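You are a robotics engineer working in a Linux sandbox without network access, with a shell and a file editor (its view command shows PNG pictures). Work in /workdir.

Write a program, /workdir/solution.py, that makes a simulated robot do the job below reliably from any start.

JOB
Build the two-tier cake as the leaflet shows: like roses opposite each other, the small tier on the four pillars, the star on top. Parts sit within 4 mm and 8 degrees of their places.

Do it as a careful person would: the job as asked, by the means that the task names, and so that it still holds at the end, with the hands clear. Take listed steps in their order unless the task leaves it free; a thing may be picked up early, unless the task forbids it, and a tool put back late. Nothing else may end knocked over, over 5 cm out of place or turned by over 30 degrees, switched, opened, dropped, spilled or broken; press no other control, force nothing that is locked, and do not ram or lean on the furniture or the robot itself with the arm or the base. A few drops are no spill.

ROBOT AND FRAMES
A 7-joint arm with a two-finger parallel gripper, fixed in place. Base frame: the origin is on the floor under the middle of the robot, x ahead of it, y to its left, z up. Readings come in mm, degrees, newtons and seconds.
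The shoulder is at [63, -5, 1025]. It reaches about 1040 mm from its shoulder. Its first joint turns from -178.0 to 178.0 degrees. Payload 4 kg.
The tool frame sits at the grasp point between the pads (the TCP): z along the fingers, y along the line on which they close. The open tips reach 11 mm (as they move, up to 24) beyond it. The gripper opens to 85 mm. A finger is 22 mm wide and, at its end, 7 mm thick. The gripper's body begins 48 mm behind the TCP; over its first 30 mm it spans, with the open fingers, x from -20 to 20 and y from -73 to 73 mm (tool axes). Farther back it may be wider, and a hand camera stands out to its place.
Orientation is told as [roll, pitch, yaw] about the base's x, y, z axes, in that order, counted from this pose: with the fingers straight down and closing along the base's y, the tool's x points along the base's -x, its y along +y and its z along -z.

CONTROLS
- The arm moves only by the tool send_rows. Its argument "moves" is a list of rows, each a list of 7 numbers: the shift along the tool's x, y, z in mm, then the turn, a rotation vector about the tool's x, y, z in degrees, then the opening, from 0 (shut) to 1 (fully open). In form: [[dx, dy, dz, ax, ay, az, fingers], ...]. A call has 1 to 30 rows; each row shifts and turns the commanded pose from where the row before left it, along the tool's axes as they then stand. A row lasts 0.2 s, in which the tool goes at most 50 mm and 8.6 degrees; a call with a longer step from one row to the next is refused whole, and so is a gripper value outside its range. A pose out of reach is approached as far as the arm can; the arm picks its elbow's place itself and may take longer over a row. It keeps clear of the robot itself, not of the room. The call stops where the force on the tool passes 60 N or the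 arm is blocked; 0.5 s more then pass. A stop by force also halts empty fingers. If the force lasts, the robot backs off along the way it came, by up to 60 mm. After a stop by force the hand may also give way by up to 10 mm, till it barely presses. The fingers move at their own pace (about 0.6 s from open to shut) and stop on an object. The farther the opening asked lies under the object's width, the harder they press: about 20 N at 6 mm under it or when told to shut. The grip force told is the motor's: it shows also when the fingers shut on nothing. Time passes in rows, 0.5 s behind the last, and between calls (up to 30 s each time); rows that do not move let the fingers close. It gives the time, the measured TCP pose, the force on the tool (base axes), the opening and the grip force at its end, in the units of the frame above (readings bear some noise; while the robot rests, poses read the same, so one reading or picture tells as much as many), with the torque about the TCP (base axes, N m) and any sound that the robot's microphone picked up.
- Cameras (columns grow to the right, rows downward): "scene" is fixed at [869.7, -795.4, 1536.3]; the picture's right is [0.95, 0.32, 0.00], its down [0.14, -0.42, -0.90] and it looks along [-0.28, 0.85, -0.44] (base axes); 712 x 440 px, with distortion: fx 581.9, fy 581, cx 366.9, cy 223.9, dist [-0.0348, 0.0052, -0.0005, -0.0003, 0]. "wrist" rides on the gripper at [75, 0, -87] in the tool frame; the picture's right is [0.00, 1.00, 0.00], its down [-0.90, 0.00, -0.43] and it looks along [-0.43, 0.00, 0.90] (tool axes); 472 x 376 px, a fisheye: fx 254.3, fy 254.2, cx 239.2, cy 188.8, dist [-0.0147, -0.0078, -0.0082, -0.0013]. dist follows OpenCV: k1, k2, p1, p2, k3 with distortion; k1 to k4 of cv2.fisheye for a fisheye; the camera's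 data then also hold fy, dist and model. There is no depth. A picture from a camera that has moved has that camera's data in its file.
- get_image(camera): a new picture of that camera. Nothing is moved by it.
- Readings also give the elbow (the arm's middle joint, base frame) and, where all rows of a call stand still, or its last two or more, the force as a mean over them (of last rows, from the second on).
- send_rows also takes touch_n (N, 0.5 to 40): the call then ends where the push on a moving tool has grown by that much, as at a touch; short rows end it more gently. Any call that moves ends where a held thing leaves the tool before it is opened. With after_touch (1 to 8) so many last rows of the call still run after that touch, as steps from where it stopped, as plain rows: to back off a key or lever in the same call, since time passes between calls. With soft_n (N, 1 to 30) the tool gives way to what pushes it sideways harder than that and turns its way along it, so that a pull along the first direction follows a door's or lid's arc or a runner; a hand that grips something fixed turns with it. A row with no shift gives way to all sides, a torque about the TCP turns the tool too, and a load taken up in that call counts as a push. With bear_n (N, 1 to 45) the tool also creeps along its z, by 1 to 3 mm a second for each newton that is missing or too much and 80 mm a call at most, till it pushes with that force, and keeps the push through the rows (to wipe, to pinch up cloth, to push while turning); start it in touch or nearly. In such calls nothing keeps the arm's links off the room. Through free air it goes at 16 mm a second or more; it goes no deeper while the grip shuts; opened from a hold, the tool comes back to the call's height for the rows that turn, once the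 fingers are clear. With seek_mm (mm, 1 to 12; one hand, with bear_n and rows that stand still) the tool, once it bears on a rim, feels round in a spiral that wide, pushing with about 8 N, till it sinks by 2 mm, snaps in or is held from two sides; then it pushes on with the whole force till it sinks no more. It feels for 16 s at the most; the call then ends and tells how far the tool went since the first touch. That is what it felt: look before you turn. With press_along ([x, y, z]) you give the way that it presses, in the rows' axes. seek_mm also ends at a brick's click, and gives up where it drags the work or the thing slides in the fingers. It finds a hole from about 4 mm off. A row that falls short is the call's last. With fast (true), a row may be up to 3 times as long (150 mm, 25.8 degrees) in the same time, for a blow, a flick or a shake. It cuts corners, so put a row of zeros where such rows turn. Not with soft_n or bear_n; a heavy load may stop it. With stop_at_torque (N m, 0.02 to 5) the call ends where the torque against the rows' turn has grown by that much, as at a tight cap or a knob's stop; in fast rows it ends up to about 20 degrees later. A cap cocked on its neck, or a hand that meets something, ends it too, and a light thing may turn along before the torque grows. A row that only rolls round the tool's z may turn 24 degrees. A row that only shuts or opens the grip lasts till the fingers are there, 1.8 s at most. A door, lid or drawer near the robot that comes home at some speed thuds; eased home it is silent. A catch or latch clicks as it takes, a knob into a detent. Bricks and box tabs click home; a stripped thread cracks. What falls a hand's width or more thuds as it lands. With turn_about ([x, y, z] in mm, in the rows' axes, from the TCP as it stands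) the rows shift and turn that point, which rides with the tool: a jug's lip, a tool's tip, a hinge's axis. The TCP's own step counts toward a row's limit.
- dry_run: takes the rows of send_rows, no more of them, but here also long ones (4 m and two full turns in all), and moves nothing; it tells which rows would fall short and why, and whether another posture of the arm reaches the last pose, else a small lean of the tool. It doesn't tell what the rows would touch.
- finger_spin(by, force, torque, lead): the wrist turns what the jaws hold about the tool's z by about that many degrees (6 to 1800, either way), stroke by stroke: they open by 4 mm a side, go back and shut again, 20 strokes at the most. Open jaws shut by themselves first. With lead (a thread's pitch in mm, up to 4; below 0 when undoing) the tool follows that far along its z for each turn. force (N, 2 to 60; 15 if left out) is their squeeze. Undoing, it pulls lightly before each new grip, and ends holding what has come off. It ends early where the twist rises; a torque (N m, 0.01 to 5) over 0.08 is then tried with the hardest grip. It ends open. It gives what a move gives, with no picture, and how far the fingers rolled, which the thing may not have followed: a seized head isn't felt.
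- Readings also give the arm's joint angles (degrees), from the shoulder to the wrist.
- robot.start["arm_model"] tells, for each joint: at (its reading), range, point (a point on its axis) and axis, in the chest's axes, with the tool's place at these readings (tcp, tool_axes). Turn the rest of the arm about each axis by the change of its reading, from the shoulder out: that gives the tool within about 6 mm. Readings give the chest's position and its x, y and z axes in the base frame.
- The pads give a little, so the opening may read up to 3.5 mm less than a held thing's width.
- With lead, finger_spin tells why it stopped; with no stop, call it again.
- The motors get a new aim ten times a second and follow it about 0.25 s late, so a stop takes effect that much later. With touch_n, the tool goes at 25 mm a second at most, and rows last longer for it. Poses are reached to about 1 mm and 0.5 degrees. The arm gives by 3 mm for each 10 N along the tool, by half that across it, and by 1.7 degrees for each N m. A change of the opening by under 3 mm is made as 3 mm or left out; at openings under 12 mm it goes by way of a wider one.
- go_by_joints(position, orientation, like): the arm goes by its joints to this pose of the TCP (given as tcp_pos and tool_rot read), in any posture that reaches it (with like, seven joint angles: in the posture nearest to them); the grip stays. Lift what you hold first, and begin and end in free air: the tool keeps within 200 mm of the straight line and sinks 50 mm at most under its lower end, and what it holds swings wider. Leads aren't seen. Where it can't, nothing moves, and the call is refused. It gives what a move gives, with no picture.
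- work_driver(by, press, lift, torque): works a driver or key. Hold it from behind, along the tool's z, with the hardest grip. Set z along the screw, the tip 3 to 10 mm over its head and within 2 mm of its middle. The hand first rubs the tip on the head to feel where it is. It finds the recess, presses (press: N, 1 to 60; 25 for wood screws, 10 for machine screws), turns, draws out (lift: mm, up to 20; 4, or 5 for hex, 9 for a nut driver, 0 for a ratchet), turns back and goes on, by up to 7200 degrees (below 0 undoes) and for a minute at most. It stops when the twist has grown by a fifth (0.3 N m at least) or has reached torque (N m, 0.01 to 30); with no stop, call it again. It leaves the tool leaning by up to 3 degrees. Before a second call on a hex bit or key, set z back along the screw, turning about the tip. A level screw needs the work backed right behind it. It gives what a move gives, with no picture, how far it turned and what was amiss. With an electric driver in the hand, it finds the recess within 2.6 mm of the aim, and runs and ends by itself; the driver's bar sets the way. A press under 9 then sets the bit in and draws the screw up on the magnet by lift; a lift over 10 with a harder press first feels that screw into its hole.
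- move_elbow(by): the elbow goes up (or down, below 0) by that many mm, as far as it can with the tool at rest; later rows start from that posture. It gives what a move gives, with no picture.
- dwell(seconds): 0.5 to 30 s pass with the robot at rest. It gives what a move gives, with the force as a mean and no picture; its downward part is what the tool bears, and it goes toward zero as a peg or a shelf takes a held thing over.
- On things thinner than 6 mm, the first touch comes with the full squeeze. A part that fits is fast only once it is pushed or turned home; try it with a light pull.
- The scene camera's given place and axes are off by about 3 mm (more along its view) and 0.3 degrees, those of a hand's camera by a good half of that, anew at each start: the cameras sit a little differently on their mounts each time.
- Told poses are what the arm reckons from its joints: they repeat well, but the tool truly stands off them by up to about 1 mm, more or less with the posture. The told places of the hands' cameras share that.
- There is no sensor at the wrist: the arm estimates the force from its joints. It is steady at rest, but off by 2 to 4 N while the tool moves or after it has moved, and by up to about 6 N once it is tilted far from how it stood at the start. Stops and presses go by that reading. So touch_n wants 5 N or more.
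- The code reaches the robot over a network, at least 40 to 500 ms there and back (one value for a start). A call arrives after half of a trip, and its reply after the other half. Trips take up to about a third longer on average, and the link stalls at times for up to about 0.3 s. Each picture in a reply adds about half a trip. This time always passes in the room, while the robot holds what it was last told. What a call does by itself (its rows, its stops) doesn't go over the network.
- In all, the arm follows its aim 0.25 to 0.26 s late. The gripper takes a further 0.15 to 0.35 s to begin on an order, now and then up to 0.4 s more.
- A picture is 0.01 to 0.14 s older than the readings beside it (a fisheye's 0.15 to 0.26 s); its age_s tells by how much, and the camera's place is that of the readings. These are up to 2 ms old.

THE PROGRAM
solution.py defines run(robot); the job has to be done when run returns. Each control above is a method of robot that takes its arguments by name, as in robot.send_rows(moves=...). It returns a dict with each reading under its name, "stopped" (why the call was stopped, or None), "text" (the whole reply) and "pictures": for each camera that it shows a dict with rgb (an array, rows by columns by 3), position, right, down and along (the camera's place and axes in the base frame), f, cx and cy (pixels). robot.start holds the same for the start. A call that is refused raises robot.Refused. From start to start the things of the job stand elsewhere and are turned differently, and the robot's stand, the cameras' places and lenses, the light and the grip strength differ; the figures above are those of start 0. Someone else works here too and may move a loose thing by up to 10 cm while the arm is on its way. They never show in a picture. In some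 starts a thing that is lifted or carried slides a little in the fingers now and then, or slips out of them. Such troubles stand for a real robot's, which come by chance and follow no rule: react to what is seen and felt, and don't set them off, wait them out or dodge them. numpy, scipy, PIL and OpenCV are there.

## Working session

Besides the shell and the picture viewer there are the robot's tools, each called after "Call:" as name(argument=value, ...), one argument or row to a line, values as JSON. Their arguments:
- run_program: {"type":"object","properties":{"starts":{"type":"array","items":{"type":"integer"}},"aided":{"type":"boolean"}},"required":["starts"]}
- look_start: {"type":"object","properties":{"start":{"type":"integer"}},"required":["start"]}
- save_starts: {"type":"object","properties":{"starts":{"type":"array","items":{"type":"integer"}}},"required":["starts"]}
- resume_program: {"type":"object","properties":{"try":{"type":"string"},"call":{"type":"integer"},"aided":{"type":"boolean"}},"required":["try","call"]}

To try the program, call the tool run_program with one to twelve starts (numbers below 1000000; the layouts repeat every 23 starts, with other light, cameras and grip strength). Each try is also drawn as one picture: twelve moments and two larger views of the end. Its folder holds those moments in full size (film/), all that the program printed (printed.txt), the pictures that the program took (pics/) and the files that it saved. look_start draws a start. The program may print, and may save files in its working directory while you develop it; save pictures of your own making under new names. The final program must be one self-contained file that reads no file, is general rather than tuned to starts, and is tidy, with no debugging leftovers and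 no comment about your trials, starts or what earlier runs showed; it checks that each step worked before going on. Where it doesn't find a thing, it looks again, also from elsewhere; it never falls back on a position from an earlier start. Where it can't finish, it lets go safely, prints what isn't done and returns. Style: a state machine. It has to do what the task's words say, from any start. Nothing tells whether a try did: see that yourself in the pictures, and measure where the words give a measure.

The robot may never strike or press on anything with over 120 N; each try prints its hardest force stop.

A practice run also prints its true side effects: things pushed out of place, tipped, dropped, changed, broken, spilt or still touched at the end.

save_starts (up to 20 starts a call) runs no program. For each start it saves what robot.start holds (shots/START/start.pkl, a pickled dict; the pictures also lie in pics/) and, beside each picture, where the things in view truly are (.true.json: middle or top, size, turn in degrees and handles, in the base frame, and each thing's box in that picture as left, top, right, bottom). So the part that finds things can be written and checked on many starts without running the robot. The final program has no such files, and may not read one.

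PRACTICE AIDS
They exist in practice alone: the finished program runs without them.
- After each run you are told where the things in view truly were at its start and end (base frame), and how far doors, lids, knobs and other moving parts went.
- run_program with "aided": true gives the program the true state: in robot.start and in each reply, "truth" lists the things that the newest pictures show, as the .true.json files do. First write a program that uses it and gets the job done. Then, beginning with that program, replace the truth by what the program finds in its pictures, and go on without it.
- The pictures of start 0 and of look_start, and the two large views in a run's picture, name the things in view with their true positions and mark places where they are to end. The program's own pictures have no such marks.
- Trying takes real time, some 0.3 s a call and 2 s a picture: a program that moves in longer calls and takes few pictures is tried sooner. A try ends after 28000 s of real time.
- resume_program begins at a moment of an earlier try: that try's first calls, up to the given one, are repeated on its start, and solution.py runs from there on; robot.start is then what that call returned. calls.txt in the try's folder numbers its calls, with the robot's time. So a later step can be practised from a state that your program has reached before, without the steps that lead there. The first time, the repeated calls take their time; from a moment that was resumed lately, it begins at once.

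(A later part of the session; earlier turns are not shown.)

```bash
cd /workdir && cat src/f_parts.py src/g_plan.py
```

```text
# --------------------------------------------------------------------------------------
# Finding the roses
# --------------------------------------------------------------------------------------
def tint(view, colour):
    """How much of the colour each pixel has; 0 where it is merely tinged."""
    if colour not in view.tints:
        r, g, b = np.moveaxis(view.rgb, -1, 0)
        amount, least = {"pink": (np.minimum(r - g, r + 2 * b - 3 * g), 0.07),
                         "yellow": (np.minimum(np.minimum(r, g) - b, 5 * g - 2 * r - 3 * b), 0.13),
                         "green": (g - np.maximum(r, b), 0.035)}[colour]
        purity = amount / (view.rgb.max(-1) + 25)
        view.tints[colour] = amount * np.clip(purity / least - 0.9, 0, 1).astype(np.float32)
    return view.tints[colour]


def facing(view, point):
    """A frame at the point whose z runs along the line of sight."""
    return Pose(point, axes(point - view.eye, view.pose.R[:, 0]))


def head_at(view, colour, point):
    """The middle of the rose head that shows near the point, as far away as that, or None."""
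    points, amount, _ = top_view(view, facing(view, point), 30, 1.0, tint(view, colour))
    off = length(points - point)
    level = np.percentile(amount[off < 12], 85)
    if level < 15:
        return None
    evidence, radii = np.clip(amount / level, 0, 1) ** 0.4, np.hypot(*np.mgrid[-19:20, -19:20])
    inside, outside = (cv2.filter2D(evidence, -1, shape / shape.sum()) for shape in (
        np.clip(ROSE_RADIUS + 0.5 - radii, 0, 1), (radii > ROSE_RADIUS + 1.5) & (radii < 19)))
    scores = np.where(off < 11, cv2.GaussianBlur(inside - outside, (0, 0), 1.0), -1)
    best = scores > scores.max() - 0.02
    whole = inside[best].mean() > 0.55 and outside[best].mean() < 0.35
    return points[best].mean(0) if whole else None


def head_rays(view, colour):
    """Lines of sight to the patches of that colour."""
    smooth = cv2.GaussianBlur(tint(view, colour), (0, 0), 3.0) * view.unhidden
    peaks = (smooth == cv2.dilate(smooth, np.ones((15, 15), np.uint8))) & (smooth > 18)
    pixels = np.argwhere(peaks)[np.argsort(-smooth[peaks])[:14], ::-1]
    return view.ray(pixels.astype(float))


def locate_head(views, colour, point):
    """The head near the point from all views that show it: (place, those views), or None."""
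    for _ in range(2):
        spots = [(view, head_at(view, colour, point)) for view in views
                 if view.scale(point) > 0.5 and view.sees(facing(view, point).apply(ring(12, 8))).all()]
        looked = len(spots)
        spots = [(view, unit(spot - view.eye)) for view, spot in spots if spot is not None]
        while True:
            if len(spots) < max(2, looked / 2):
                return None
            eyes, rays = np.array([view.eye for view, _ in spots]), np.array([r for _, r in spots])
            point, miss = intersect(eyes, rays)
            if miss < 4.5:
                break
            spots.pop(int(length(np.cross(rays, point - eyes)).argmax()))
        if angle_between(rays[:, None], rays[None]).max() < 12:
            return None
    return point, [view for view, _ in spots]


def find_heads(views, colour, plausible):
    """The places of the rose heads of that colour, the best seen first."""
    sights = [(view, head_rays(view, colour)) for view in views]
    tried, heads = [], []
    for (one, rays_one), (other, rays_other) in itertools.combinations(sights, 2):
        for rays in itertools.product(rays_one, rays_other):
            point, miss = intersect([one.eye, other.eye], rays)
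            if miss > 5 or not plausible(point) or any(length(point - p) < 9 for p in tried):
                continue
            tried.append(point)
            found = locate_head(views, colour, point)
            if found and plausible(found[0]):
                heads.append(found)
                tried.append(found[0])
    result = []
    for place, _ in sorted(heads, key=lambda head: -len(head[1])):
        if all(length(place - other) > 18 for other in result):
            result.append(place)
    return result


def stem_axis(views, head, allowed):
    """The allowed direction from the head's middle to the stem's tip; None if no stem shows."""
    along = np.arange(14.0, ROSE_TIP + 8, 2.0)
    weights = np.where(along < ROSE_TIP - 3, 1.0, np.where(along > ROSE_TIP + 1, -1.5, 0.0))
    greens = [cv2.GaussianBlur(tint(view, "green"), (0, 0), 1.2 * view.scale(head))
              for view in views]

    def scores(directions):
        points = head + directions[:, None] * along[:, None]
        total = sum(view.sample(green, points) @ weights / (weights > 0).sum()
                    for view, green in zip(views, greens))
        return np.where(allowed(directions), total / len(views), -99)

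    rises = np.linspace(-1, 1, 2000)
    directions = heading(np.arange(2000) * 137.508) * np.sqrt(1 - rises ** 2)[:, None] \
        + rises[:, None] * Z
    best = directions[scores(directions).argmax()]
    grid = flat(list(itertools.product(np.linspace(-0.12, 0.12, 17), repeat=2)))
    directions = unit(best + grid @ axes(best, np.array([0.6, 0.8, 0.1])).T)
    values = scores(directions)
    return directions[values.argmax()] if values.max() > 4 else None


def stem_marks(view, rose):
    """Lines of sight to the stem's middle near the guess, and to its tip (or None)."""
    sight = unit(rose.p - view.eye)
    slant = length(np.cross(sight, rose.axis))
    across, green = unit(np.cross(sight, rose.axis)), tint(view, "green")
    clear = (ROSE_RADIUS + 3) / max(slant, 0.01) if dot(sight, rose.axis) > -0.3 else 17.0
    offsets, marks, levels = np.arange(-8, 8.1, 0.4), [], []
    for along in np.arange(clear, ROSE_TIP - 3, 2.0):
        points = rose.p + along * rose.axis + offsets[:, None] * across
        amount = view.sample(green, points)
        labels = ndimage.label(amount > 0.6 * amount.max())[0]
        run = labels == labels[amount.argmax()]
        if amount.max() > 8 and not run[0] and not run[-1] and run.sum() < 20:
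            marks.append(points[run].mean(0))
            levels.append(amount.max())
    marks = [mark for mark, level in zip(marks, levels) if level > 0.5 * np.median(levels)]
    if len(marks) < 2:
        return [], None
    onward = unit(marks[-1] - marks[0]) if len(marks) > 4 else rose.axis
    points = np.mean(marks[-3:], axis=0) + np.arange(0, 24, 0.25)[:, None] * onward
    fades = view.sample(green, points) < 0.35 * np.median(levels)
    tip = points[fades.argmax()] if fades.any() and view.sees(points[fades.argmax()]) else None
    return unit(np.array(marks) - view.eye), None if tip is None else unit(tip - view.eye)


def moved(part, change):
    """The part shifted by change[:3] and turned about its own axes by change[3:]."""
    swing = Rotation.from_rotvec([*change, 0][3:6], degrees=True).as_matrix()
    return Pose(part.p + change[:3], part.R @ swing)


def fit_rose(views, colour, guess, doubt):
    """The rose's pose from its head and stem; doubt is the guess's, in mm and degrees.

    Returns the pose and the number of views that show the tip."""
    rose, change = guess, np.zeros(5)
    for _ in range(3):
        sights = []
        for view in views:
            head = head_at(view, colour, rose.p + ROSE_MIDDLE * rose.axis)
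            if head is not None:
                sights.append((view.eye, unit(head - view.eye), *stem_marks(view, rose)))
        if not sights:
            return None, 0

        def misses(values):
            pose, parts = moved(guess, values), [values / doubt]
            for eye, head, stem, tip in sights:
                parts.append(np.cross(head, pose.p + ROSE_MIDDLE * pose.axis - eye) / 1.3)
                if len(stem):
                    parts.append(stem @ unit(np.cross(pose.p - eye, pose.axis))
                                 * length(pose.p - eye) / 0.5)
                if tip is not None:
                    parts.append(np.cross(tip, pose.p + (ROSE_TIP - 0.5) * pose.axis - eye) / 0.4)
            return np.concatenate(parts)

        change = least_squares(misses, change, loss="soft_l1", f_scale=2.0).x
        rose = moved(guess, change)
    return rose, sum(tip is not None for *_, tip in sights)


def along_axis(point, axis):
    """A pose with that origin and z axis, its x axis as high as can be."""
    return Pose(point, axes(axis, Z + 0.01 * X))


def lying_rose(views, colour, head, floors):
    """The pose of the rose with that head over one of the floors; None if no stem shows."""
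    axis = stem_axis(views, head, lambda ways: head[2] + ROSE_TIP * ways[:, 2] > min(floors) - 2)
    if axis is None:
        return None
    doubt = np.array([20.0, 20.0, 20.0, 30.0, 30.0])
    for floor in floors:
        if abs(head[2] - floor - ROSE_RADIUS - 1.5) < 5 and abs(axis[2]) < 0.6:
            head, doubt[2] = np.r_[head[:2], floor + ROSE_RADIUS + 0.3], 0.15
    rose, tips = fit_rose(views, colour, along_axis(head, axis), doubt)
    return along_axis(rose.p, rose.axis) if tips else None


def held_rose(view, colour, guess):
    """The pose of the rose in the hand, or None if its tip does not show."""
    head = head_at(view, colour, guess.p)
    if head is None:
        return None
    axis = stem_axis([view], head, lambda ways: angle_between(ways, guess.axis) < 35)
    if axis is None:
        return None
    start = Pose(guess.p, axes(axis, guess.R[:, 0]))
    rose, tips = fit_rose([view], colour, start, np.array([2, 2, 2, 15, 15]))
    return rose if tips else None


def standing_rose(views, colour, seat):
    """The pose of the rose that stands in its hole, at its seat or higher; or None."""
    middle = seat.apply(ROSE_MIDDLE * Z)
    heads = [(view, head_at(view, colour, middle + 3 * Z)) for view in views
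             if view.sees(facing(view, middle).apply(ring(10, 8))).all()]
    sights = [(view.eye, unit(head - view.eye)) for view, head in heads if head is not None]
    if not sights:
        return None
    point = intersect(*zip(*sights, (middle, Z)))[0]
    return seat.shifted((point - middle) * Z)


def rose_shows(view, colour, rose):
    """Whether the head's colour fills the place where the rose should be, as far as that shows."""
    points = facing(view, rose.p).apply(np.concatenate([ring(radius, 16) for radius in (3, 7)]))
    amounts = view.sample(tint(view, colour), points)[view.sees(points)]
    return len(amounts) < 8 or np.percentile(amounts, 35) > 3


# --------------------------------------------------------------------------------------
# Finding the pillars and the star
# --------------------------------------------------------------------------------------
def held_tip(view, kind, guess, hole):
    """The line of sight to a held pillar's or star's tip over the icing, or None."""
    tip, radius = guess.apply(kind.tip * Z), kind.pieces[-1][2]
    sight = unit(tip - view.eye)
    across = unit(np.cross(sight, guess.axis))
    onward, steps, offsets = np.cross(across, sight), np.arange(-120, 121) / 4, np.arange(-56, 57) / 4
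    points = tip + steps[:, None, None] * onward + offsets[:, None] * across
    colours = np.log(view.sample(view.rgb, points) + 10)
    open_icing = view.sees(points) & (length(view.on_plane(view.project(points), hole) - hole)
                                      > radius + 3.5)
    flank = int(4 * radius + 10)
    contrast = np.minimum(*(length(colours - np.roll(colours, shift, 1)) for shift in (-flank, flank)))
    contrast = contrast.clip(0, 0.4) * open_icing * (np.abs(offsets) < 5)
    ending = (ndimage.uniform_filter1d(contrast, 24, axis=0, origin=11)
              - 2 * ndimage.uniform_filter1d(contrast, 16, axis=0, origin=-8))
    row, column = np.unravel_index(ending.argmax(), ending.shape)
    if ending[row, column] < 0.08 or row < 40:
        return None
    edges = np.sqrt(length(np.gradient(colours[row - 40:row - 12].mean(0), axis=0)))
    pairs = np.max([np.roll(edges, half) + np.roll(edges, -half)
                    for half in range(int(3.2 * radius), int(4.2 * radius) + 1)], axis=0)
    column += pairs[column - 10:column + 11].argmax() - 10
    return unit(points[row, column] - 0.7 * (radius - 2.5) * onward - view.eye)


def swung_to(part, kind, eye, ray):
    """The part turned about its origin so that its tip lies on that line of sight, if any."""
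    if ray is None:
        return None
    nearest = eye + ray * dot(part.p - eye, ray)
    beyond = np.sqrt(max(kind.tip ** 2 - length(nearest - part.p) ** 2, 0))
    return Pose(part.p, axes(nearest + beyond * ray - part.p, part.R[:, 0]))


# --------------------------------------------------------------------------------------
# Fitting the outline of the small tier and of the standing pillars
# --------------------------------------------------------------------------------------
def lathed(*pieces, at=np.zeros(3)):
    """A shape of round pieces (start, end, radius) along z."""
    return [Cylinder(at, Z, radius, start, end) for start, end, radius in pieces]


TIER_SHAPE = lathed((0, PLATE_THICKNESS, PLATE_RADIUS), (8, 22.5, TIER_RADIUS + 0.4),
                    (22.5, TIER_HEIGHT, TIER_RADIUS))
STAR_SHAPE = [FlatStar()] + lathed((STAR_NOTCH, STAR_TIP - 6, 2.5))
PILLAR_SHAPE = lathed((-22, PILLAR_CAP, 4), (PILLAR_CAP, -7, PILLAR_RADIUS), (-5, 29, 9),
                      (31, PILLAR_BASE, PILLAR_RADIUS), (PILLAR_BASE, PILLAR_TIP - 10, 5.5))
PILLARS_SHAPE = [piece for hole in flat(PILLAR_HOLES)
                 for piece in lathed((7, 41, 9), (43, 48, PILLAR_RADIUS), (48, 54, 4), at=hole)]


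def outline(eye, shape):
    """Points on the edges that the shape shows to the eye, and the way each edge runs."""
    points, ways = np.swapaxes([edge for piece in shape for edge in piece.edges(eye)], 0, 1)
    rays = points[:, None] + unit(eye - points)[:, None] * np.geomspace(1, 130, 40)[:, None]
    free = np.min([piece.distance(rays).min(1) for piece in shape], axis=0) > -0.3
    return points[free], ways[free]


def edge_strength(view, pixels, normals):
    """From 0 to 1: how clearly an edge with that normal runs through each pixel."""
    image = cv2.GaussianBlur(np.sqrt(view.rgb), (0, 0), 0.8)
    pixels = pixels.astype(np.float32)
    dy, dx = (cv2.remap(slope, pixels, None, cv2.INTER_LINEAR) for slope in np.gradient(image, axis=(0, 1)))
    nx, ny = normals[:, 0, None, None], normals[:, 1, None, None]
    strength = np.maximum(length(dx * nx + dy * ny) - length(dy * nx - dx * ny), 0)
    return strength / (strength + 0.5) * cv2.remap(view.unhidden, pixels, None, cv2.INTER_LINEAR)


def fit_outline(views, shape, guess, doubt, pinch=None, floor=0.0):
    """The pose near the guess at which the shape's edges show best, and how well they do.

    doubt tells how far off the guess may be along its axes and about them. pinch is the pose of
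    a tool that holds a soft thing: it gives along the tool's y. What is under floor is hidden."""
    pivot = Pose(np.zeros(3) if pinch is None else guess.local(pinch.apply(24 * Z)), np.eye(3))
< truncated lines 298-577 >
...self.arm.aim] + poses))[0]
        return np.abs(joints[1:] - joints[0])[:, 4:].max(1) / 180

    def viewpoint(self, eye, target, load=None):
        """A tool pose from which the camera, at or near eye, shows the target well; or None."""
        rows = {-0.25: 0.0, -0.05: 0.1, -0.45: 0.3}
        choices = list(itertools.product(rows, np.arange(0.0, 360.0, 20.0)))
        for rise, pull in ((0, 0), (30, 0), (0, 50), (60, 0), (0, 100), (110, 0), (40, 150)):
            place = eye + rise * Z - pull * self.kinematics.outward(eye)
            poses = [Pose(place, axes(target - place, heading(roll)) @ axes([0, row, 1], X).T)
                     .times(self.arm.camera.inverse()) for row, roll in choices]
            costs = self.costs([[pose] for pose in poses], self.arm.opening, 20, 35, load)
            costs += self.detours(poses) + [rows[row] for row, _ in choices]
            if costs.min() < 4:
                return poses[costs.argmin()]
        return None

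    def ways(self, start, goal):
        """Curves from start to goal, the most direct first."""
        joints = self.kinematics.solve(*stacked([start, goal]))[0]
        distance = length(goal.p - start.p)
        inward = -self.kinematics.outward((start.p + goal.p) / 2)
        for rise, pull, (early, late) in itertools.product(
                (0, 50, 110, 180, 270), (0, 110, -110), ((0, 1), (0.25, 0.75), (0.5, 1), (0, 0.5))):
            count = int(8 + (distance + 2 * rise) / 12 + np.abs(joints[1] - joints[0]).max() / 4)
            t = np.linspace(0, 1, count)[:, None]
            top = max(start.p[2], goal.p[2]) + rise
            handles = [p + (top - p[2]) * Z * (rise > 0) + pull * inward for p in (start.p, goal.p)]
            places = ((1 - t) ** 3 * start.p + 3 * t * (1 - t) ** 2 * handles[0]
                      + 3 * t ** 2 * (1 - t) * handles[1] + t ** 3 * goal.p)
            share = np.clip((t - early) / (late - early), 0, 1)
            share = share ** 2 * (3 - 2 * share)
            if start.gap(goal)[1] < 25:
                whole = Rotation.from_matrix(start.R.T @ goal.R).as_rotvec()
                rotations = start.R @ Rotation.from_rotvec(share * whole).as_matrix()
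            else:
                rotations = self.kinematics.tools(joints[0] + share * (joints[1] - joints[0]))[1]
            rotations[-1] = goal.R
            yield [Pose(p, R) for p, R in zip(places, rotations)]

    def route(self, start, goal, load):
        """A clear way from start (left out) to goal, or None."""
        ends = self.gaps([start, goal], self.arm.opening, load)
        for path in self.ways(start, goal):
            places, rotations = stacked(path)
            joints, strain = self.kinematics.solve(places, rotations)
            entered = np.isfinite(strain).argmax()
            if (not np.isfinite(strain[entered:]).all()
                    or np.abs(np.diff(joints[entered:], axis=0)).max(initial=0) > 70):
                continue
            if (self.gaps(path, self.arm.opening, load) > wanted_gaps(places, ends)).all():
                return path[1:]
        return None

    def home(self, towards=None):
        """An easy pose high over the counter's front."""
        outward = self.kinematics.outward(self.arm.aim.p if towards is None else towards)
        return Pose(self.kinematics.shoulder + 430 * outward + 190 * Z,
                    axes(-Z * cos(15) + outward * sin(15), outward))

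    def travel(self, goal, load=None):
        if not self.try_travel(goal, load):
            raise Trouble("no clear way to the next pose")

    def try_travel(self, goal, load=None):
        """Moves through free air to the goal, if need be by way of another posture.

        False if there is no way."""
        arm = self.arm
        path = self.route(arm.aim, goal, load)
        if path is None or not arm.reaches(path):
            self.reset_posture(load)
            path = self.route(arm.aim, goal, load)
            if path is None or not arm.reaches(path):
                return False
        if not arm.glide(path):
            raise Trouble(f"the arm did not arrive ({arm.stopped})")
        return True

    def reset_posture(self, load):
        arm, home = self.arm, self.home()
        path = self.route(arm.aim, home, load)
        if path is None or not arm.reaches(path):
            path = self.route(arm.aim, Pose(home.p, arm.aim.R), load)
        if path is None or not (arm.glide(path) or arm.pose.p[2] > home.p[2] - 40):
            raise Trouble("no clear way up")
        arm.jump(home, self.kinematics.solve(*stacked([home]))[0][0])

    def pick_options(self, name, parts, load, rolls, least=2.0):
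        """The tool poses that take the part, at any of its poses, in that way; and their costs."""
        grasps = [grasp for part in parts for grasp in around(part, load.hold, rolls)]
        options = [[grasp.shifted(share * way) for way in (-APPROACH * grasp.axis, lift(grasp, load))
                    for share in (0.4, 1.0)] + [grasp] for grasp in grasps]
        return grasps, load.cost + self.costs(options, load.width + SPARE_OPENING, least,
                                              least + 10, ignored=[name])

    def insert_options(self, load, hole, depth, across):
        """The tool poses that hold the load with its tip in the hole's mouth, and their costs."""
        tools = around(upright(load.kind, hole, across), load.hold, load.kind.rolls)
        options = [[tool.shifted(-depth * Z), tool.shifted(-depth * Z - 30 * tool.axis),
                    tool.shifted(HOVER * Z), tool.shifted(60 * Z)] for tool in tools]
        return tools, self.costs(options, load.width + SPARE_OPENING, 4, 14)

    def resting_places(self, name, kind, bench):
        """Poses in which the part could lie free, with the cost of taking it up to insert it."""
        others = [solid for key, solids in self.things.items() for solid in solids
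                  if key not in (name, *FIRM)]
        if kind is not ROSE:
            parts = in_sockets(kind, bench)
            return parts, np.where(clearance(others, *stacked(parts), kind.spheres) > 5, 0, np.inf)
        height = ROSE_RADIUS + 1.5
        spots = [(x, -52, RACK_HEIGHT + height) for x in range(-100, 101, 25)]
        spots += [(x, y, height) for x in range(-110, 111, 55) for y in (90, 130, 170)]
        parts = [Pose(bench.apply(spot), axes(heading(bench.yaw + angle), Z))
                 for spot in spots for angle in np.arange(0.0, 360.0, 22.5)]
        free = np.minimum(clearance(others, *stacked(parts), kind.spheres), 12 + 9 * clearance(
            self.things["rack"], *stacked(parts), kind.spheres))
        parts = [part for part, gap in zip(parts, free) if gap > 14]
        again = np.min([self.pick_options(name, parts, load, np.array([0.0, 180.0]))[1]
                        .reshape(-1, 2).min(1) for load in TO_INSERT[kind]], axis=0)
        costs = np.minimum(again, 6.0) + (np.maximum(45 - free[free > 14], 0) / 20) ** 2
        order = np.argsort(costs)
        chosen = np.r_[order[:12], order[12::8]]
        return [parts[i] for i in chosen], costs[chosen]

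    def lay_options(self, name, load, places):
        """The tool poses that lay the load at one of these resting places, and their costs."""
        tools, costs = self.pick_options(name, places[0], load._replace(cost=0.0),
                                         np.array([0.0, 180.0]))
        return tools, costs + np.repeat(places[1], 2)

    def plan_pick(self, name, part, choices, onward):
        """The cheapest (cost, tool pose, load), counting the cost onward(load); or None."""
        best = (np.inf, None, None)
        for load in sorted(choices, key=lambda load: load.cost):
            if load.cost >= best[0]:
                break
            grasps, costs = self.pick_options(name, [part], load, load.kind.rolls)
            costs += self.detours(grasps) / 3
            if costs.min() < best[0]:
                best = min(best, (costs.min() + onward(load), grasps[costs.argmin()], load),
                           key=lambda plan: plan[0])
        return best if np.isfinite(best[0]) else None

    def level_route(self, kinematics, start, goal, opening, load=None):
        """The roomiest way that is found for a hand that turns only about z on it, or None."""
        ends = self.gaps([start, goal], opening, load)
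        whole = Rotation.from_matrix(start.R.T @ goal.R).as_rotvec()

        def curve(bends, count):
            t = (1 - cos(np.linspace(0, 180, count)))[:, None] / 2
            offsets = np.hstack([4 * t * (1 - t) ** 3, 6 * (t - t * t) ** 2, 4 * t ** 3 * (1 - t)]) @ bends
            places = start.p + t * (goal.p - start.p) + offsets[:, :3]
            rotations = turn(Z, offsets[:, 3]) @ start.R @ Rotation.from_rotvec(t * whole).as_matrix()
            path, margins = list(map(Pose, places, rotations)), kinematics.margins(places, rotations)
            spare = self.gaps(path, opening, load) - wanted_gaps(places, ends)
            cost = (np.mean(np.logaddexp(0, 4 - margins) ** 2) + np.mean(np.logaddexp(0, 2 - spare) ** 2)
                    + length(np.diff(places, axis=0)).sum() / 150 + np.abs(bends[:, 3]).sum() / 100)
            return cost, path[1:] if margins.min() > 0 and spare.min() > 0 else None

        random, spread = np.random.default_rng(0), np.array([60.0, 60.0, 60.0, 12.0])
        best = [(np.inf, np.array([[0, 0, 70.0, 0]] * 3))]
        for round_ in range(14):
            middle = np.mean([bends for _, bends in best], axis=0)
            trials = [middle] + list(middle + spread * 0.85 ** round_ * random.normal(size=(24, 3, 4)))
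            best = sorted(best + [(curve(bends, 24)[0], bends) for bends in trials],
                          key=lambda entry: entry[0])[:4]
            path = curve(best[0][1], 80)[1] if round_ > 3 else None
            if path is not None:
                return path
        return None

    def tolls(self, kinematics, poses, opening):
        """What the tightness of each level pose near the plate costs: inf if it can't be taken."""
        margins = kinematics.margins(*stacked(poses))
        tolls = np.where(margins > 0.5, 7 * np.exp(-np.maximum(margins, 0) / 3), np.inf)
        for ignored, weight in ((["small tier"], 0.0), (["small tier", "counter", "stand"], 4.0)):
            alive = np.flatnonzero(np.isfinite(tolls))
            if len(alive):
                gaps = self.gaps([poses[i] for i in alive], opening, ignored=ignored)
                tolls[alive] += np.where(gaps > 1.5, weight * np.exp(-np.maximum(gaps, 0) / 3), np.inf)
        return tolls

    def beside_plate(self, kinematics, tool, opening, tier, way):
        """The pose from which the fingers slide level, about along way, to the tool pose."""
        column, best = Cylinder(tier.p, Z, PLATE_RADIUS, -15, 40), (np.inf, None)
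        for angle in (0, -25, 25, -50, 50, -70, 70):
            path = [tool.shifted(-far * turn(Z, angle) @ way) for far in np.arange(5.0, 80.0, 5.0)]
            out = clearance([column], *stacked(path), hand_spheres(opening)) > 5
            path = path[:out.argmax() + 1]
            toll = self.tolls(kinematics, path + [path[-1].shifted(30 * Z)], opening).max()
            if out.any() and toll + abs(angle) / 100 < best[0]:
                best = toll + abs(angle) / 100, path[-1]
        return best[1]

    def gate(self, kinematics, tool):
        """The joint angles for a pose high above the tool's, where there is room to spare."""
        poses = [Pose(np.array([tool.p[0] + x, tool.p[1] + y, COUNTER_HEIGHT + z]), tool.R)
                 for x, y, z in itertools.product((0, -70, 70, 140), (0, -70, 70), (310, 370))]
        joints, costs = kinematics.solve(*stacked(poses))
        costs += length(stacked(poses)[0] - tool.p) / 200 + 9 * (self.gaps(poses, FULL_OPENING) < 50)
        return joints[costs.argmin()]

    def carry(self, kinematics, wedge, tier, seat):
        """The carry with that wedge, or None if one of its ways is not found."""
        wide, load = WEDGE_STAGES[0][0], wedge.load()
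        entry, end = wedge.tool(tier, *WEDGE_STAGES[0]), wedge.tool(seat, *RELEASE)
        before = self.beside_plate(kinematics, entry, wide, tier, wedge.way(tier))
        after = self.beside_plate(kinematics, end, RELEASE[0], seat, end.axis)
        held = [wedge.tool(tier, *stage) for stage in WEDGE_STAGES[4:]]
        lifted = held[-1].shifted(TIER_LIFT * Z)
        hover = perching_tool(seat, load.hold, lifted).shifted(TIER_HOVER * Z)
        if before is None or after is None or np.isinf(self.tolls(kinematics, held + [lifted, hover], 13.0).max()):
            return None
        gate, ways, other = self.gate(kinematics, before), [], Planner(self.arm)
        top = Pose(*kinematics.tools(gate))
        for standing, start, goal, opening in ((None, lifted, hover, load.width), (tier, top, before, wide),
                                               (seat, after, top, RELEASE[0])):
            other.things = {**self.things, "small tier": TIER.solids(standing) if standing else []}
            ways.append(other.level_route(kinematics, start, goal, opening, None if standing else load))
            if ways[-1] is None:
                return None
        return Carry(kinematics, wedge, seat, gate, ways[1], ways[0], [after] + ways[2])

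    def carries(self, postures, tier, seat):
        """Yields ways to carry the small tier to its seat, the best first and no two much alike."""
        wedges = [Wedge(angle, offset * sign, side) for angle in np.arange(0.0, 360.0, 3.0)
                  for offset in (3, 11, 19, 27, 36, 45, 53) for sign in (-1, 1) for side in (-1, 1)]
        entries = [wedge.tool(tier, *WEDGE_STAGES[0]) for wedge in wedges]
        seats = [nearest_quarter(seat, tier.yaw + angle) for angle in (0, -90, 90)]
        drafts = []
        for kinematics, goal in itertools.product(postures, seats):
            tolls = self.tolls(kinematics, entries, WEDGE_STAGES[0][0])
            usable = [wedge for wedge, toll in zip(wedges, tolls) if np.isfinite(toll)]
            if usable:
                ends = [wedge.tool(goal, *RELEASE) for wedge in usable]
                costs = (tolls[np.isfinite(tolls)] + self.tolls(kinematics, ends, RELEASE[0])
                         + 0.5 * kinematics.behind + abs(wrap(goal.yaw - tier.yaw)) / 120)
                drafts += [(cost + (wedge.offset / 30) ** 2, kinematics, wedge, goal)
                           for cost, wedge in zip(costs, usable) if np.isfinite(cost)]
        tried = []
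        for _, kinematics, wedge, goal in sorted(drafts, key=lambda draft: draft[0]):
            mark = np.array([wedge.angle / 5, wedge.offset / 12, wedge.side, kinematics.behind * 2, goal.yaw])
            if all(np.abs(mark - other).max() > 1 for other in tried):
                tried.append(mark)
                carry = self.carry(kinematics, wedge, tier, goal)
                if carry is not None:
                    yield carry
```

```bash
cd /workdir && cat src/h_job.py src/z_run.py
```

```text
# --------------------------------------------------------------------------------------
# The job
# --------------------------------------------------------------------------------------
State = enum.Enum("State", "SURVEY CHOOSE FIND PICK LAY INSERT CHECK REACH_TIER LIFT_TIER SET_TIER "
                           "CHECK_TIER NUDGE_TIER RECOVER FINISH DONE")
Step = namedtuple("Step", "name kind colour hole")
Part = namedtuple("Part", "kind colour pose")

# The leaflet's steps. Holes count as in CAKE_HOLES; the star's plane holds the yellow roses.
STEPS = [Step("back pink rose", ROSE, "pink", 1), Step("left yellow rose", ROSE, "yellow", 2),
         Step("right yellow rose", ROSE, "yellow", 0), Step("front pink rose", ROSE, "pink", 3),
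         Step("back left pillar", PILLAR, None, 5), Step("back right pillar", PILLAR, None, 4),
         Step("front left pillar", PILLAR, None, 6), Step("front right pillar", PILLAR, None, 7),
         Step("small tier", TIER, None, None), Step("star", STAR, None, None)]
GUIDED = {ROSE: 20.0, PILLAR: 48.0, STAR: 28.0}      # how deep a tip goes while it is held
ENTERED = 10.0                                       # from this depth on it is surely in its hole
HOLE_SIZE = {ROSE: ROSE_HOLE, PILLAR: PILLAR_HOLE, STAR: STAR_HOLE}
CLEAR_OUTLINE, FAINT_OUTLINE = 0.3, 0.22
MOST_TROUBLES, MOST_LAYINGS, MOST_NUDGES = 8, 5, 6   # for one step


class Job:
    def __init__(self, robot):
        self.arm = Arm(robot)
        self.planner = Planner(self.arm)
        self.things = self.planner.things
        self.cake = self.bench = self.tier = None
        self.parts = {}                     # the loose parts by name
        self.names = (f"part {number}" for number in itertools.count())
        self.done = []
        self.step = self.target = self.load = self.places = self.carry = self.lost_at = None
        self.troubles = self.layings = self.nudges = 0

    def run(self):
        state = State.SURVEY
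        while state is not State.DONE:
            try:
                state = getattr(self, state.name.lower())()
            except (Trouble, self.arm.robot.Refused) as trouble:
                print(f"{self.step.name if self.step else 'survey'}: {trouble}")
                self.troubles += 1
                state = State.FINISH if self.troubles > MOST_TROUBLES + 2 else State.RECOVER

    # ---- looking ------------------------------------------------------------------------
    def look_from(self, eye, target):
        """A view of the target from about there, as a list that is empty if there is none."""
        pose = self.planner.viewpoint(eye, target, self.load)
        if pose is None or not self.planner.try_travel(pose, self.load):
            return []
        return [self.arm.look()]

    def look_round(self, target, height, radius, count=3):
        """Views of the target from a circle above it; from new sides after each trouble."""
        first = bearing(self.arm.kinematics.outward(target)) + 60 + 50 * self.troubles
        eyes = target + height * Z + radius * heading(first + np.arange(count) * 360 / count)
        return [view for eye in eyes for view in self.look_from(eye, target)]

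    def look_over(self, spots):
        """Views from high above these spots of the bench."""
        return [view for spot in self.bench.apply(flat(spots))
                for view in self.look_from(spot + 300 * Z, spot)]

    # ---- what is where ------------------------------------------------------------------
    def on_counter(self, point):
        x, y, z = self.bench.local(point)
        return COUNTER_END < x < 440 and COUNTER_FRONT < y < 330 and 2 < z < CAKE_HEIGHT + 40

    def beside_cake(self, point):
        return self.on_counter(point) and self.cake.local(point)[0] < -BOARD_RADIUS - 20

    def at_rest(self, head):
        """Whether a rose with its head there would lie on something."""
        return self.on_counter(head) and 3 < min(
            solid.distance(head) for name in ("counter", "rack", "cake", "fountain kit")
            for solid in self.things[name]) < 23

    def hole(self, step):
        """The mouth of the hole that the step's part goes into."""
        if step.kind is STAR:
            return self.tier.p + TIER_HEIGHT * Z
        return self.cake.apply(CAKE_HOLES[step.hole])

    def seat(self, step):
        """The pose in which the step's part is to end."""
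        if step.kind is TIER:
            return self.cake.shifted((PILLAR_BASE - PILLAR_CAP) * Z)
        return upright(step.kind, self.hole(step) - SEATED[step.kind] * Z, self.cake.R[:, 0])

    def note(self, part):
        """Enters a loose part, in place of an earlier entry for it."""
        for name, known in list(self.parts.items()):
            if known.kind is part.kind and length(known.pose.p - part.pose.p) < 20:
                self.forget(name)
        name = next(self.names)
        self.parts[name], self.things[name] = part, part.kind.solids(part.pose)
        return name

    def forget(self, name):
        self.parts.pop(name, None)
        self.things.pop(name, None)

    def note_cake(self, cake):
        self.cake, self.things["cake"] = cake, cake_solids(cake)
        for step in self.done:
            if step.hole is not None:
                self.things[step.name] = step.kind.solids(self.seat(step))

    def note_tier(self, tier):
        self.tier, self.things["small tier"] = tier, TIER.solids(tier)

    def note_roses(self, views):
        """Enters the loose roses that the views show, and returns their names."""
        for name, (kind, colour, pose) in list(self.parts.items()):
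            steep = [view for view in views if angle_between(view.eye - pose.p, Z) < 40
                     and view.sees(pose.p + ring(ROSE_RADIUS, 8)).all()]
            if kind is ROSE and len(steep) > 1 and not any(rose_shows(view, colour, pose)
                                                           for view in steep):
                self.forget(name)
        seated = [self.seat(step).p for step in self.done if step.kind is ROSE]
        names, floors = [], self.bench.p[2] + np.array([0.0, RACK_HEIGHT, CAKE_HEIGHT])
        for colour in ("pink", "yellow"):
            for head in find_heads(views, colour, self.at_rest):
                if any(length(head - place) < 12 for place in seated):
                    continue
                pose = lying_rose(views, colour, head, floors)
                for standing in in_sockets(ROSE, self.bench):
                    if length(head - standing.p) < 7:
                        pose = standing.shifted((head - standing.p) * [1, 1, 0])
                if pose is not None:
                    names.append(self.note(Part(ROSE, colour, pose)))
        return names

    def candidates(self):
        """The known parts that fit the step: the one that was handled last, then the nearest."""
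        names = [name for name, part in self.parts.items()
                 if (part.kind, part.colour) == (self.step.kind, self.step.colour)]
        return sorted(names, key=lambda name: (name != self.target,
                                               length(self.parts[name].pose.p - self.cake.p)))

    # ---- survey -------------------------------------------------------------------------
    def survey(self):
        """Finds the large tier, calibrates the camera on it and maps the bench."""
        self.things.clear()
        self.parts.clear()
        self.things["mast"] = [Cylinder(np.r_[MAST, 0], Z, MAST_RADIUS, 0, 2000)]
        self.things["counter"] = [Cylinder(np.zeros(3), Z, 3000, 0, COUNTER_HEIGHT + 160)]
        views, cake = self.survey_cake()
        counter = cake.p[2] - CAKE_HEIGHT
        bench = find_rack(views, counter, cake)
        for angle in (-35, -55, 35, 55):
            if bench is None:
                spot = cake.turned(Z, angle, self.arm.kinematics.shoulder).p
                views += self.look_from(spot + 280 * Z, spot)
                bench = find_rack(views, counter, cake)
        if bench is None:
            raise Trouble("the rack is not in sight")
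        self.bench = bench
        self.note_cake(nearest_quarter(cake, bench.yaw))
        leaflet = find_leaflet(views, bench, cake)
        if leaflet is None:
            raise Trouble("the leaflet is not in sight")
        self.things.update(fixtures(bench), leaflet=leaflet_solids(leaflet))

        near = [view for x, y in ((-90, -70), (100, -70), (100, 130), (-90, 130))
                for view in self.look_from(bench.apply([x, y, 310]), bench.apply([x, 0.8 * y, 0]))]
        self.bench = bench = refine_rack(views + near, bench) or bench
        self.things.update(fixtures(bench))
        for kind in (PILLAR, STAR):
            for pose in in_sockets(kind, bench):
                self.note(Part(kind, None, pose))
        self.note_roses(near)
        self.locate_tier(views)
        self.troubles = 0
        return State.CHOOSE

    def survey_cake(self):
        """Views of the large tier from many sides, and its pose."""
        arm, planner, views = self.arm, self.planner, []
        home = planner.home().turned(Z, 15.0 * self.troubles, arm.kinematics.shoulder)
        for angle in (0, 35, -35, 70, -70, 105, -105):
            if planner.try_travel(home.turned(Z, angle, arm.kinematics.shoulder)):
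                views.append(arm.look())
                cake = find_cake(views[-1], COUNTER_HEIGHT + CAKE_HEIGHT)
                if cake is not None:
                    break
        else:
            raise Trouble("the large tier is not in sight")
        outward = arm.kinematics.outward(cake.p)
        for distance, tilt, swing, twist in ((220, 15, 0, 0), (240, 15, 0, 80), (240, 15, 0, -80),
                                             (230, 42, 0, 0), (250, 35, -60, -50), (250, 35, 60, 50)):
            way = turn(Z, swing + 10 * self.troubles) @ outward
            rotation = axes(-Z * cos(tilt) + way * sin(tilt), way) @ turn(Z, twist)
            sight = unit(rotation @ arm.camera.R @ [0, -0.2, 1])
            pose = Pose(cake.p - distance * sight - rotation @ arm.camera.p, rotation)
            if np.isfinite(planner.costs([[pose]], arm.opening, 5, 6)[0]) and planner.try_travel(pose):
                views.append(arm.look())
        cake, misfit = calibrate(views, cake)
        if misfit > 1.5:
            raise Trouble("the pictures of the large tier disagree")
        return views, cake

    def locate_tier(self, views):
        """Enters the small tier on its stand, from these views or else from new ones."""
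        base, left = self.bench.p[2] + STAND_HEIGHT, self.bench.local(self.cake.p)[0] - 230
        tier = find_tier(views, base, self.bench.yaw, self.beside_cake)
        for spot in itertools.product((left, left - 90), (0, 110)):
            if tier is None:
                views = views + self.look_over([spot])
                tier = find_tier(views, base, self.bench.yaw, self.beside_cake)
        if tier is None:
            raise Trouble("the small tier is not in sight")
        self.note_tier(tier)
        self.things["stand"] = [Cylinder(tier.p, Z, STAND_RADIUS + 4, -STAND_HEIGHT, 0)]

    def choose(self):
        """Takes up the leaflet's next step."""
        step = next((step for step in STEPS if step not in self.done), None)
        if step != self.step:
            self.step, self.troubles, self.layings = step, 0, 0
        if step is None or self.troubles > MOST_TROUBLES or self.layings > MOST_LAYINGS:
            return State.FINISH
        return State.REACH_TIER if step.kind is TIER else State.FIND

    # ---- roses, pillars and star --------------------------------------------------------
    def find(self):
        """Settles on a part for the present step and, if it lies loose, measures its pose."""
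        self.arm.grip(FULL_OPENING)
        if self.lost_at is not None:
            place, self.lost_at = np.r_[self.lost_at[:2], self.bench.p[2]], None
            self.note_parts(self.look_round(place, 300, 90, 4))
        if not self.candidates():
            shift = 35 * (self.troubles % 3)
            self.note_parts(self.look_over(np.array(SEARCH_SPOTS) - shift * (self.troubles > 0)))
        if not self.candidates():
            raise Trouble("no such part is in sight")
        self.target = self.candidates()[0]
        if self.step.kind is ROSE:
            place = self.parts[self.target].pose.p
            views = self.look_round(place, 230, 80)
            self.forget(self.target)
            seen = [name for name in self.note_roses(views) if name in self.candidates()]
            if not seen:
                self.lost_at = place
                raise Trouble("the part is not where it was")
            self.target = min(seen, key=lambda name: length(self.parts[name].pose.p - place))
            if length(self.parts[self.target].pose.p - place) > 40:
                raise Trouble("the part is not where it was")
        return State.PICK

    def note_parts(self, views):
        self.note_roses(views)

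    def plan_pick(self):
        """The tool pose and load with which to take the target: to insert it, or else to lay it
        down at one of self.places."""
        planner, name = self.planner, self.target
        kind, _, pose = self.parts[name]
        plan, self.places = planner.plan_pick(name, pose, TO_INSERT[kind],
                                              lambda load: self.insert_options(load)[1].min()), None
        if kind in TO_LAY and (plan is None or plan[0] > 3.5 + 1.5 * self.layings):
            places = planner.resting_places(name, kind, self.bench)
            other = planner.plan_pick(name, pose, TO_LAY[kind], lambda load: planner.lay_options(
                name, load, places)[1].min())
            if other is not None and (plan is None or other[0] < plan[0]):
                plan, self.places = other, places
        if plan is None:
            self.target = self.candidates()[-1]
            raise Trouble("the part can not be reached")
        return plan[1:]

    def pick(self):
        """Makes sure that the part is still there, takes it and lifts it."""
        arm, (kind, colour, pose) = self.arm, self.parts[self.target]
        grasp, load = self.plan_pick()
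        arm.grip(load.width + SPARE_OPENING)
        self.planner.travel(grasp.shifted(-APPROACH * grasp.axis))
        view = arm.look()
        if kind is not ROSE: note('there', fit_outline([view], kind.shape, pose, (2, 2, 0.5, 1.5, 1.5, 3), floor=self.bench.p[2] + RACK_HEIGHT)[1].round(2))
        if kind is ROSE and not rose_shows(view, colour, pose):
            raise Trouble("the part has moved")
        if not arm.straight(grasp, step=5.0, touch_n=8) and arm.pose.gap(grasp)[0] > 3:
            raise Trouble("the fingers met something")
        arm.grip(0)
        if abs(arm.opening - load.width) > 0.42 * load.width:
            raise Trouble(f"the fingers shut to {arm.opening} mm")
        self.load = squared(load, arm.opening)
        self.forget(self.target)
< truncated lines 290-321 >
...ert_options(self, load):
        return self.planner.insert_options(load, self.hole(self.step), GUIDED[load.kind],
                                           self.cake.R[:, 0])

    def held_part(self, view, hole):
        """The pose of the part in the hand, over that hole."""
        kind, guess = self.load.kind, view.tool.times(self.load.hold)
        part = held_rose(view, self.step.colour, guess) if kind is ROSE \
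            else swung_to(guess, kind, view.eye, held_tip(view, kind, guess, hole))
        if part is None:
            raise Trouble("the part's tip does not show")
        self.load = self.load._replace(hold=view.tool.inverse().times(part))
        return part

    def insert(self):
        """Guides the tip into its hole along the line of sight, lowers the part and lets go."""
        arm, kind, hole = self.arm, self.step.kind, self.hole(self.step)
        tools, costs = self.insert_options(self.load)
        if np.isinf(costs.min()):
            raise Trouble("the hole can not be reached with this hold")
        detours = self.planner.detours(tools)
        tool = tools[(costs + np.abs(detours - 0.25 * (self.troubles % 3)) / 3).argmin()]
        across = tool.times(self.load.hold).R[:, 0]
        hover = HOVER * Z + (12 if kind is PILLAR else 5) * unit(
            (hole - tool.apply(arm.camera.p)) * [1, 1, 0])
        self.planner.travel(tool.shifted(hover), self.load)
        for _ in range(4):
            self.check_load()
            view = arm.look()
            hole = dark_spot(view, hole, HOLE_SIZE[kind], 5.0)
            if hole is None:
                self.relocate_cake()
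                raise Trouble("the hole is not where it was")
            part = self.held_part(view, hole)
            note('tilt', angle_between(part.axis, -Z).round(1), 'hole', hole - self.hole(self.step))
            if angle_between(part.axis, -Z) < 130 / kind.tip:
                break
            tool = upright(kind, hole, across).times(self.load.hold.inverse())
            arm.straight(tool.shifted(hover), step=8.0, swing=3.0)
        else:
            raise Trouble("the part does not come upright")

        tip = part.apply(kind.tip * Z)
        mouth = arm.aim.shifted(hole - tip)
        path = line(arm.aim, mouth.shifted(7 * unit(view.eye - tip)), 5.0)
        path += line(path[-1], mouth.shifted(-1 * Z), 2.5)
        path += line(path[-1], mouth.shifted(-GUIDED[kind] * Z), 4.0)
        arm.follow(path, touch_n=5)
        self.check_load()
        note('depth', round(mouth.p[2] - arm.pose.p[2], 1))
        if mouth.p[2] - arm.pose.p[2] < ENTERED:
            raise Trouble("the part does not go into its hole")
        self.let_go()
        return State.CHECK

    def relocate_cake(self):
        """Looks whether the large tier still stands where it stood."""
        for view in self.look_round(self.cake.p, 330, 60, 2):
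            cake = find_cake(view, self.cake.p[2], self.cake.yaw)
            if cake is not None and length(cake.p - self.cake.p) > 3:
                self.note_cake(cake)

    def seated_part(self, views, seat):
        """The pose of the step's part, standing in its hole at or over its seat; or None."""
        kind = self.step.kind
        if kind is ROSE:
            return standing_rose(views, self.step.colour, seat)
        part, score = fit_outline(views, kind.shape, seat, (1, 1, 6, 1.5, 1.5, 6 if kind is STAR else 0.1),
                                  floor=self.hole(self.step)[2])
        note('score', round(score, 2))
        return part if score > (CLEAR_OUTLINE if len(views) == 1 else FAINT_OUTLINE) else None

    def check(self):
        """Makes sure that the step's part sits in its place; if it sits badly, takes it again."""
        step, seat = self.step, self.seat(self.step)
        self.things[step.name] = step.kind.solids(seat)
        views = [self.arm.look()]
        self.draw_back()
        part = self.seated_part(views, seat)
        note('seated', part and part.p - seat.p)
        if part is None or not sits_well(part, seat):
            views += self.look_round(seat.p, 130, 100)
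            part = self.seated_part(views, seat)
            note('seated again', part and part.p - seat.p)
        if part is not None and sits_well(part, seat):
            self.done.append(step)
            return State.CHOOSE
        del self.things[step.name]
        if part is None:
            self.lost_at = seat.p
            raise Trouble("the part is not in its hole")
        self.target, self.layings = self.note(Part(step.kind, step.colour, part)), self.layings + 1
        return State.FINISH if self.layings > MOST_LAYINGS else State.PICK

    # ---- the small tier -----------------------------------------------------------------
    def enter_gate(self, carry):
        """Takes the posture in which the hand lies level for that carry."""
        self.planner.reset_posture(None)
        self.carry = carry
        for joints in ROUND_THE_MAST * carry.kinematics.behind + [carry.gate]:
            if not self.arm.hop(joints):
                raise Trouble("the arm can not take the posture for the small tier")

    def leave_gate(self):
        """Goes back from a level pose, clear of the plate, to the usual posture."""
        arm, planner, carry = self.arm, self.planner, self.carry
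        top = Pose(*carry.kinematics.tools(carry.gate))
        if arm.aim.p[2] < top.p[2] - 60 and arm.aim.gap(top)[1] < 120:
            path = planner.level_route(carry.kinematics, arm.aim, top, arm.opening)
            arm.glide(path or line(arm.aim, arm.aim.shifted(150 * Z)), step=25.0, swing=4.0)
        for joints in ROUND_THE_MAST[::-1] * carry.kinematics.behind:
            arm.hop(joints)
        home = planner.home(self.cake.p)
        arm.jump(home, arm.kinematics.solve(*stacked([home]))[0][0])
        self.carry = None

    def reach_tier(self):
        """Measures the small tier and brings the level hand beside its plate."""
        arm = self.arm
        arm.grip(FULL_OPENING)
        self.locate_tier(self.look_round(self.tier.p + 25 * Z, 210, 40))
        postures = [Kinematics(arm.robot.start, 90.0, 0.0, behind) for behind in (False, True)]
        arm.grip(WEDGE_STAGES[0][0])
        carries = self.planner.carries(postures, self.tier, self.seat(self.step))
        for carry in itertools.islice(carries, 6):
            note(carry.wedge, carry.kinematics.behind, round(carry.seat.yaw))
            self.enter_gate(carry)
            onward = [carry.wedge.tool(self.tier, *stage) for stage in WEDGE_STAGES[::2]]
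            onward += carry.way_over[::4] + [carry.wedge.tool(carry.seat, *RELEASE), carry.way_out[0]]
            if (arm.reaches(carry.way_in) and arm.glide(carry.way_in, step=25.0, swing=4.0)
                    and arm.reaches(onward)):
                return State.LIFT_TIER
            self.leave_gate()
        raise Trouble("the plate can not be reached")

    def wedge_stages(self, stages):
        for stage in stages:
            if stage[0] != self.arm.asked:
                self.arm.grip(stage[0])
            self.arm.straight(self.carry.wedge.tool(self.tier, *stage), step=1.5, swing=1.0)

    def lift_tier(self):
        """Wedges the plate between the fingers and lifts the tier off its stand."""
        arm, wedge = self.arm, self.carry.wedge
        seen, score = fit_outline([arm.look()], TIER_SHAPE, self.tier, (3, 3, 1.5, 0.3, 0.3, 0.1))
        note('side', seen.p - self.tier.p, round(score, 2))
        if score < CLEAR_OUTLINE:
            raise Trouble("the small tier has moved")
        self.tier = Pose(seen.p, self.tier.R)
        entry = wedge.tool(self.tier, *WEDGE_STAGES[0]).shifted(-1.5 * wedge.way(self.tier))
        if not arm.straight(entry, step=4.0, touch_n=8):
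            raise Trouble("the fingers met something")
        self.load = wedge.load()
        self.wedge_stages(WEDGE_STAGES[1:])
        arm.straight(arm.aim.shifted(TIER_LIFT * Z), step=4.0)
        self.measure_hold(arm.look())
        return State.SET_TIER

    def measure_hold(self, view):
        """Measures how the tier hangs, counted from the commanded pose."""
        tier, score = fit_outline([view], TIER_SHAPE, self.arm.aim.times(self.load.hold),
                                  (3, 3, 1.5, 4, 4, 0.1), view.tool)
        note('hold', tier.apply(26 * Z), round(angle_between(tier.axis, Z), 1), round(score, 2), self.arm.squeeze, self.arm.opening)
        if score < CLEAR_OUTLINE:
            raise Trouble("the small tier does not hang in the fingers as it should")
        self.load = self.load._replace(hold=self.arm.aim.inverse().times(tier))

    def set_tier(self):
        """Lowers the plate's far hole over its peg, then tips the plate down onto the others."""
        arm, carry = self.arm, self.carry
        if not arm.glide(carry.way_over, step=12.0, swing=2.0):
            raise Trouble("the arm did not arrive over the pillars")
        for _ in range(2):
            view = arm.look()
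            self.measure_hold(view)
            cake, score = fit_outline([view], PILLARS_SHAPE, self.cake, (2, 2, 1.5, 0.1, 0.1, 0.1))
            note('pillars', cake.p - self.cake.p, round(score, 2))
            seat = carry.seat.shifted((cake.p - self.cake.p) * (score > FAINT_OUTLINE))
            tool = perching_tool(seat, self.load.hold, arm.aim)
            arm.straight(tool.shifted(17.0 * Z), step=3.0, swing=1.0)
        arm.straight(tool, step=1.5)

        tier, lower = tool.times(self.load.hold), -np.sign(tool.R[2, 1]) * Y
        borne = tier.local(tool.apply(finger_tip(WEDGE_GAP) * Z + self.load.width / 2 * lower))
        for opening, share in ((WEDGE_GAP, 0.6), (14.0, 0.3), (RELEASE[0], 0.0)):
            if opening != arm.asked:
                arm.grip(opening)
            place = perched(seat, unit(Z + share * (tier.axis - Z))).apply(borne * [1, 1, 0])
            fingertip = finger_tip(opening) * Z + opening / 2 * lower
            arm.straight(Pose(place - tool.R @ fingertip, tool.R), step=1.5)
        arm.look()
        self.load = None
        self.note_tier(carry.seat)
        arm.straight(arm.aim.shifted(-2.5 * Z))
        way_out = carry.way_out[0].p - carry.wedge.tool(carry.seat, *RELEASE).p
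        arm.straight(arm.aim.shifted(way_out), step=5.0)
        self.leave_gate()
        return State.CHECK_TIER

    def check_tier(self):
        """Makes sure that the plate lies on the pillars' caps."""
        seat = nearest_quarter(self.seat(self.step), self.tier.yaw)
        self.arm.grip(FULL_OPENING)
        views = self.look_round(seat.p + TIER_HEIGHT * Z, 170, 70)
        tier, score = fit_outline(views, TIER_SHAPE, seat.shifted(4 * Z), (4, 4, 5, 4, 4, 0.1))
        note('seat', tier.p - seat.p, round(angle_between(tier.axis, Z), 1), round(score, 2))
        if score < FAINT_OUTLINE:
            raise Trouble("the small tier does not show on the pillars")
        self.note_tier(tier)
        if length(tier.p - seat.p) > 3.5 or tier.p[2] > seat.p[2] + 2.2 or angle_between(tier.axis, Z) > 2.2:
            return State.NUDGE_TIER if self.nudges < MOST_NUDGES else State.FINISH
        self.done.append(self.step)
        return State.CHOOSE

    def nudge_tier(self):
        """Pushes the plate's rim back where it stands out, so that its holes find the pegs."""
        arm, seat = self.arm, self.seat(self.step)
        self.nudges += 1
        way = unit((self.tier.p - seat.p) * [1, 1, 0])
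        rim = seat.p + (PLATE_RADIUS + FINGER_WIDTH / 2 - min(0.6 * self.nudges, 2.0)) * way
        options = [[Pose(rim + (finger_tip(0) - 5) * Z + offset, axes(-Z, side * way))
                    for offset in (18 * way + 70 * Z, 18 * way, 0 * way)] for side in (1, -1)]
        costs = self.planner.costs(options, 0, 3, 10, ignored=["small tier"])
        if np.isinf(costs.min()):
            raise Trouble("the plate's rim can not be reached")
        above, beside, end = options[costs.argmin()]
        arm.grip(0)
        self.planner.travel(above)
        if arm.straight(beside, step=5.0, touch_n=8):
            arm.straight(end, step=1.0, touch_n=6)
        arm.follow(line(arm.aim, beside, 5.0) + line(beside, above, 10.0))
        return State.CHECK_TIER

    def put_tier_back(self):
        """Returns the tier to its stand, if it is held, and draws the fingers away from it."""
        arm, carry = self.arm, self.carry
        if self.load is not None:
            here = int(np.argmin([length(pose.p - arm.aim.p) for pose in carry.way_over]))
            arm.glide(carry.way_over[here::-1], step=12.0, swing=2.0)
            self.wedge_stages(WEDGE_STAGES[::-1])
            self.load = None
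        if length(arm.aim.p - carry.way_in[-1].p) < 100:
            arm.straight(carry.way_in[-1], step=5.0)
        self.leave_gate()

    # ---- when a step has not worked -----------------------------------------------------
    def recover(self):
        """Brings the hand back into free air and tells where to begin again."""
        arm = self.arm
        arm.rest()
        arm.look()
        if self.step is None:
            return State.SURVEY if self.troubles < 4 else State.FINISH
        if self.carry is not None:
            self.put_tier_back()
        elif self.step.kind is TIER:
            if self.tier.p[2] > self.cake.p[2] and self.troubles <= MOST_TROUBLES:
                return State.CHECK_TIER
        elif self.load is not None and arm.opening > self.load.width / 2:
            tip = arm.aim.times(self.load.hold).apply(self.load.kind.tip * Z)
            if tip[2] < self.hole(self.step)[2] + 40:
                arm.straight(arm.aim.shifted(35 * Z), step=8.0)
            if self.places is None and self.troubles % 3:
                return State.INSERT
            self.places = self.planner.resting_places(self.target, self.load.kind, self.bench)
            return State.LAY
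        else:
            if self.load is not None:
                self.lost_at, self.load = arm.aim.apply(self.load.hold.p), None
            if self.planner.gaps([arm.aim], arm.opening)[0] < 20:
                arm.grip(max(arm.asked, arm.opening + SPARE_OPENING))
                self.draw_back()
        return State.CHOOSE

    def finish(self):
        """Lets go of what is held, lifts the hand clear and tells what is not done."""
        arm = self.arm
        try:
            if self.carry is not None:
                self.put_tier_back()
            if self.load is not None:
                arm.straight(arm.aim.shifted((self.bench.p[2] - arm.aim.p[2]) * Z), touch_n=6)
                self.let_go()
                self.draw_back()
            self.planner.try_travel(self.planner.home())
        except (Trouble, arm.robot.Refused) as trouble:
            print(f"clearing the hand: {trouble}")
        missing = [step.name for step in STEPS if step not in self.done]
        print("Not done: " + ", ".join(missing) if missing else "The cake is built.")
        return State.DONE


def run(robot):
    Job(robot).run()
```

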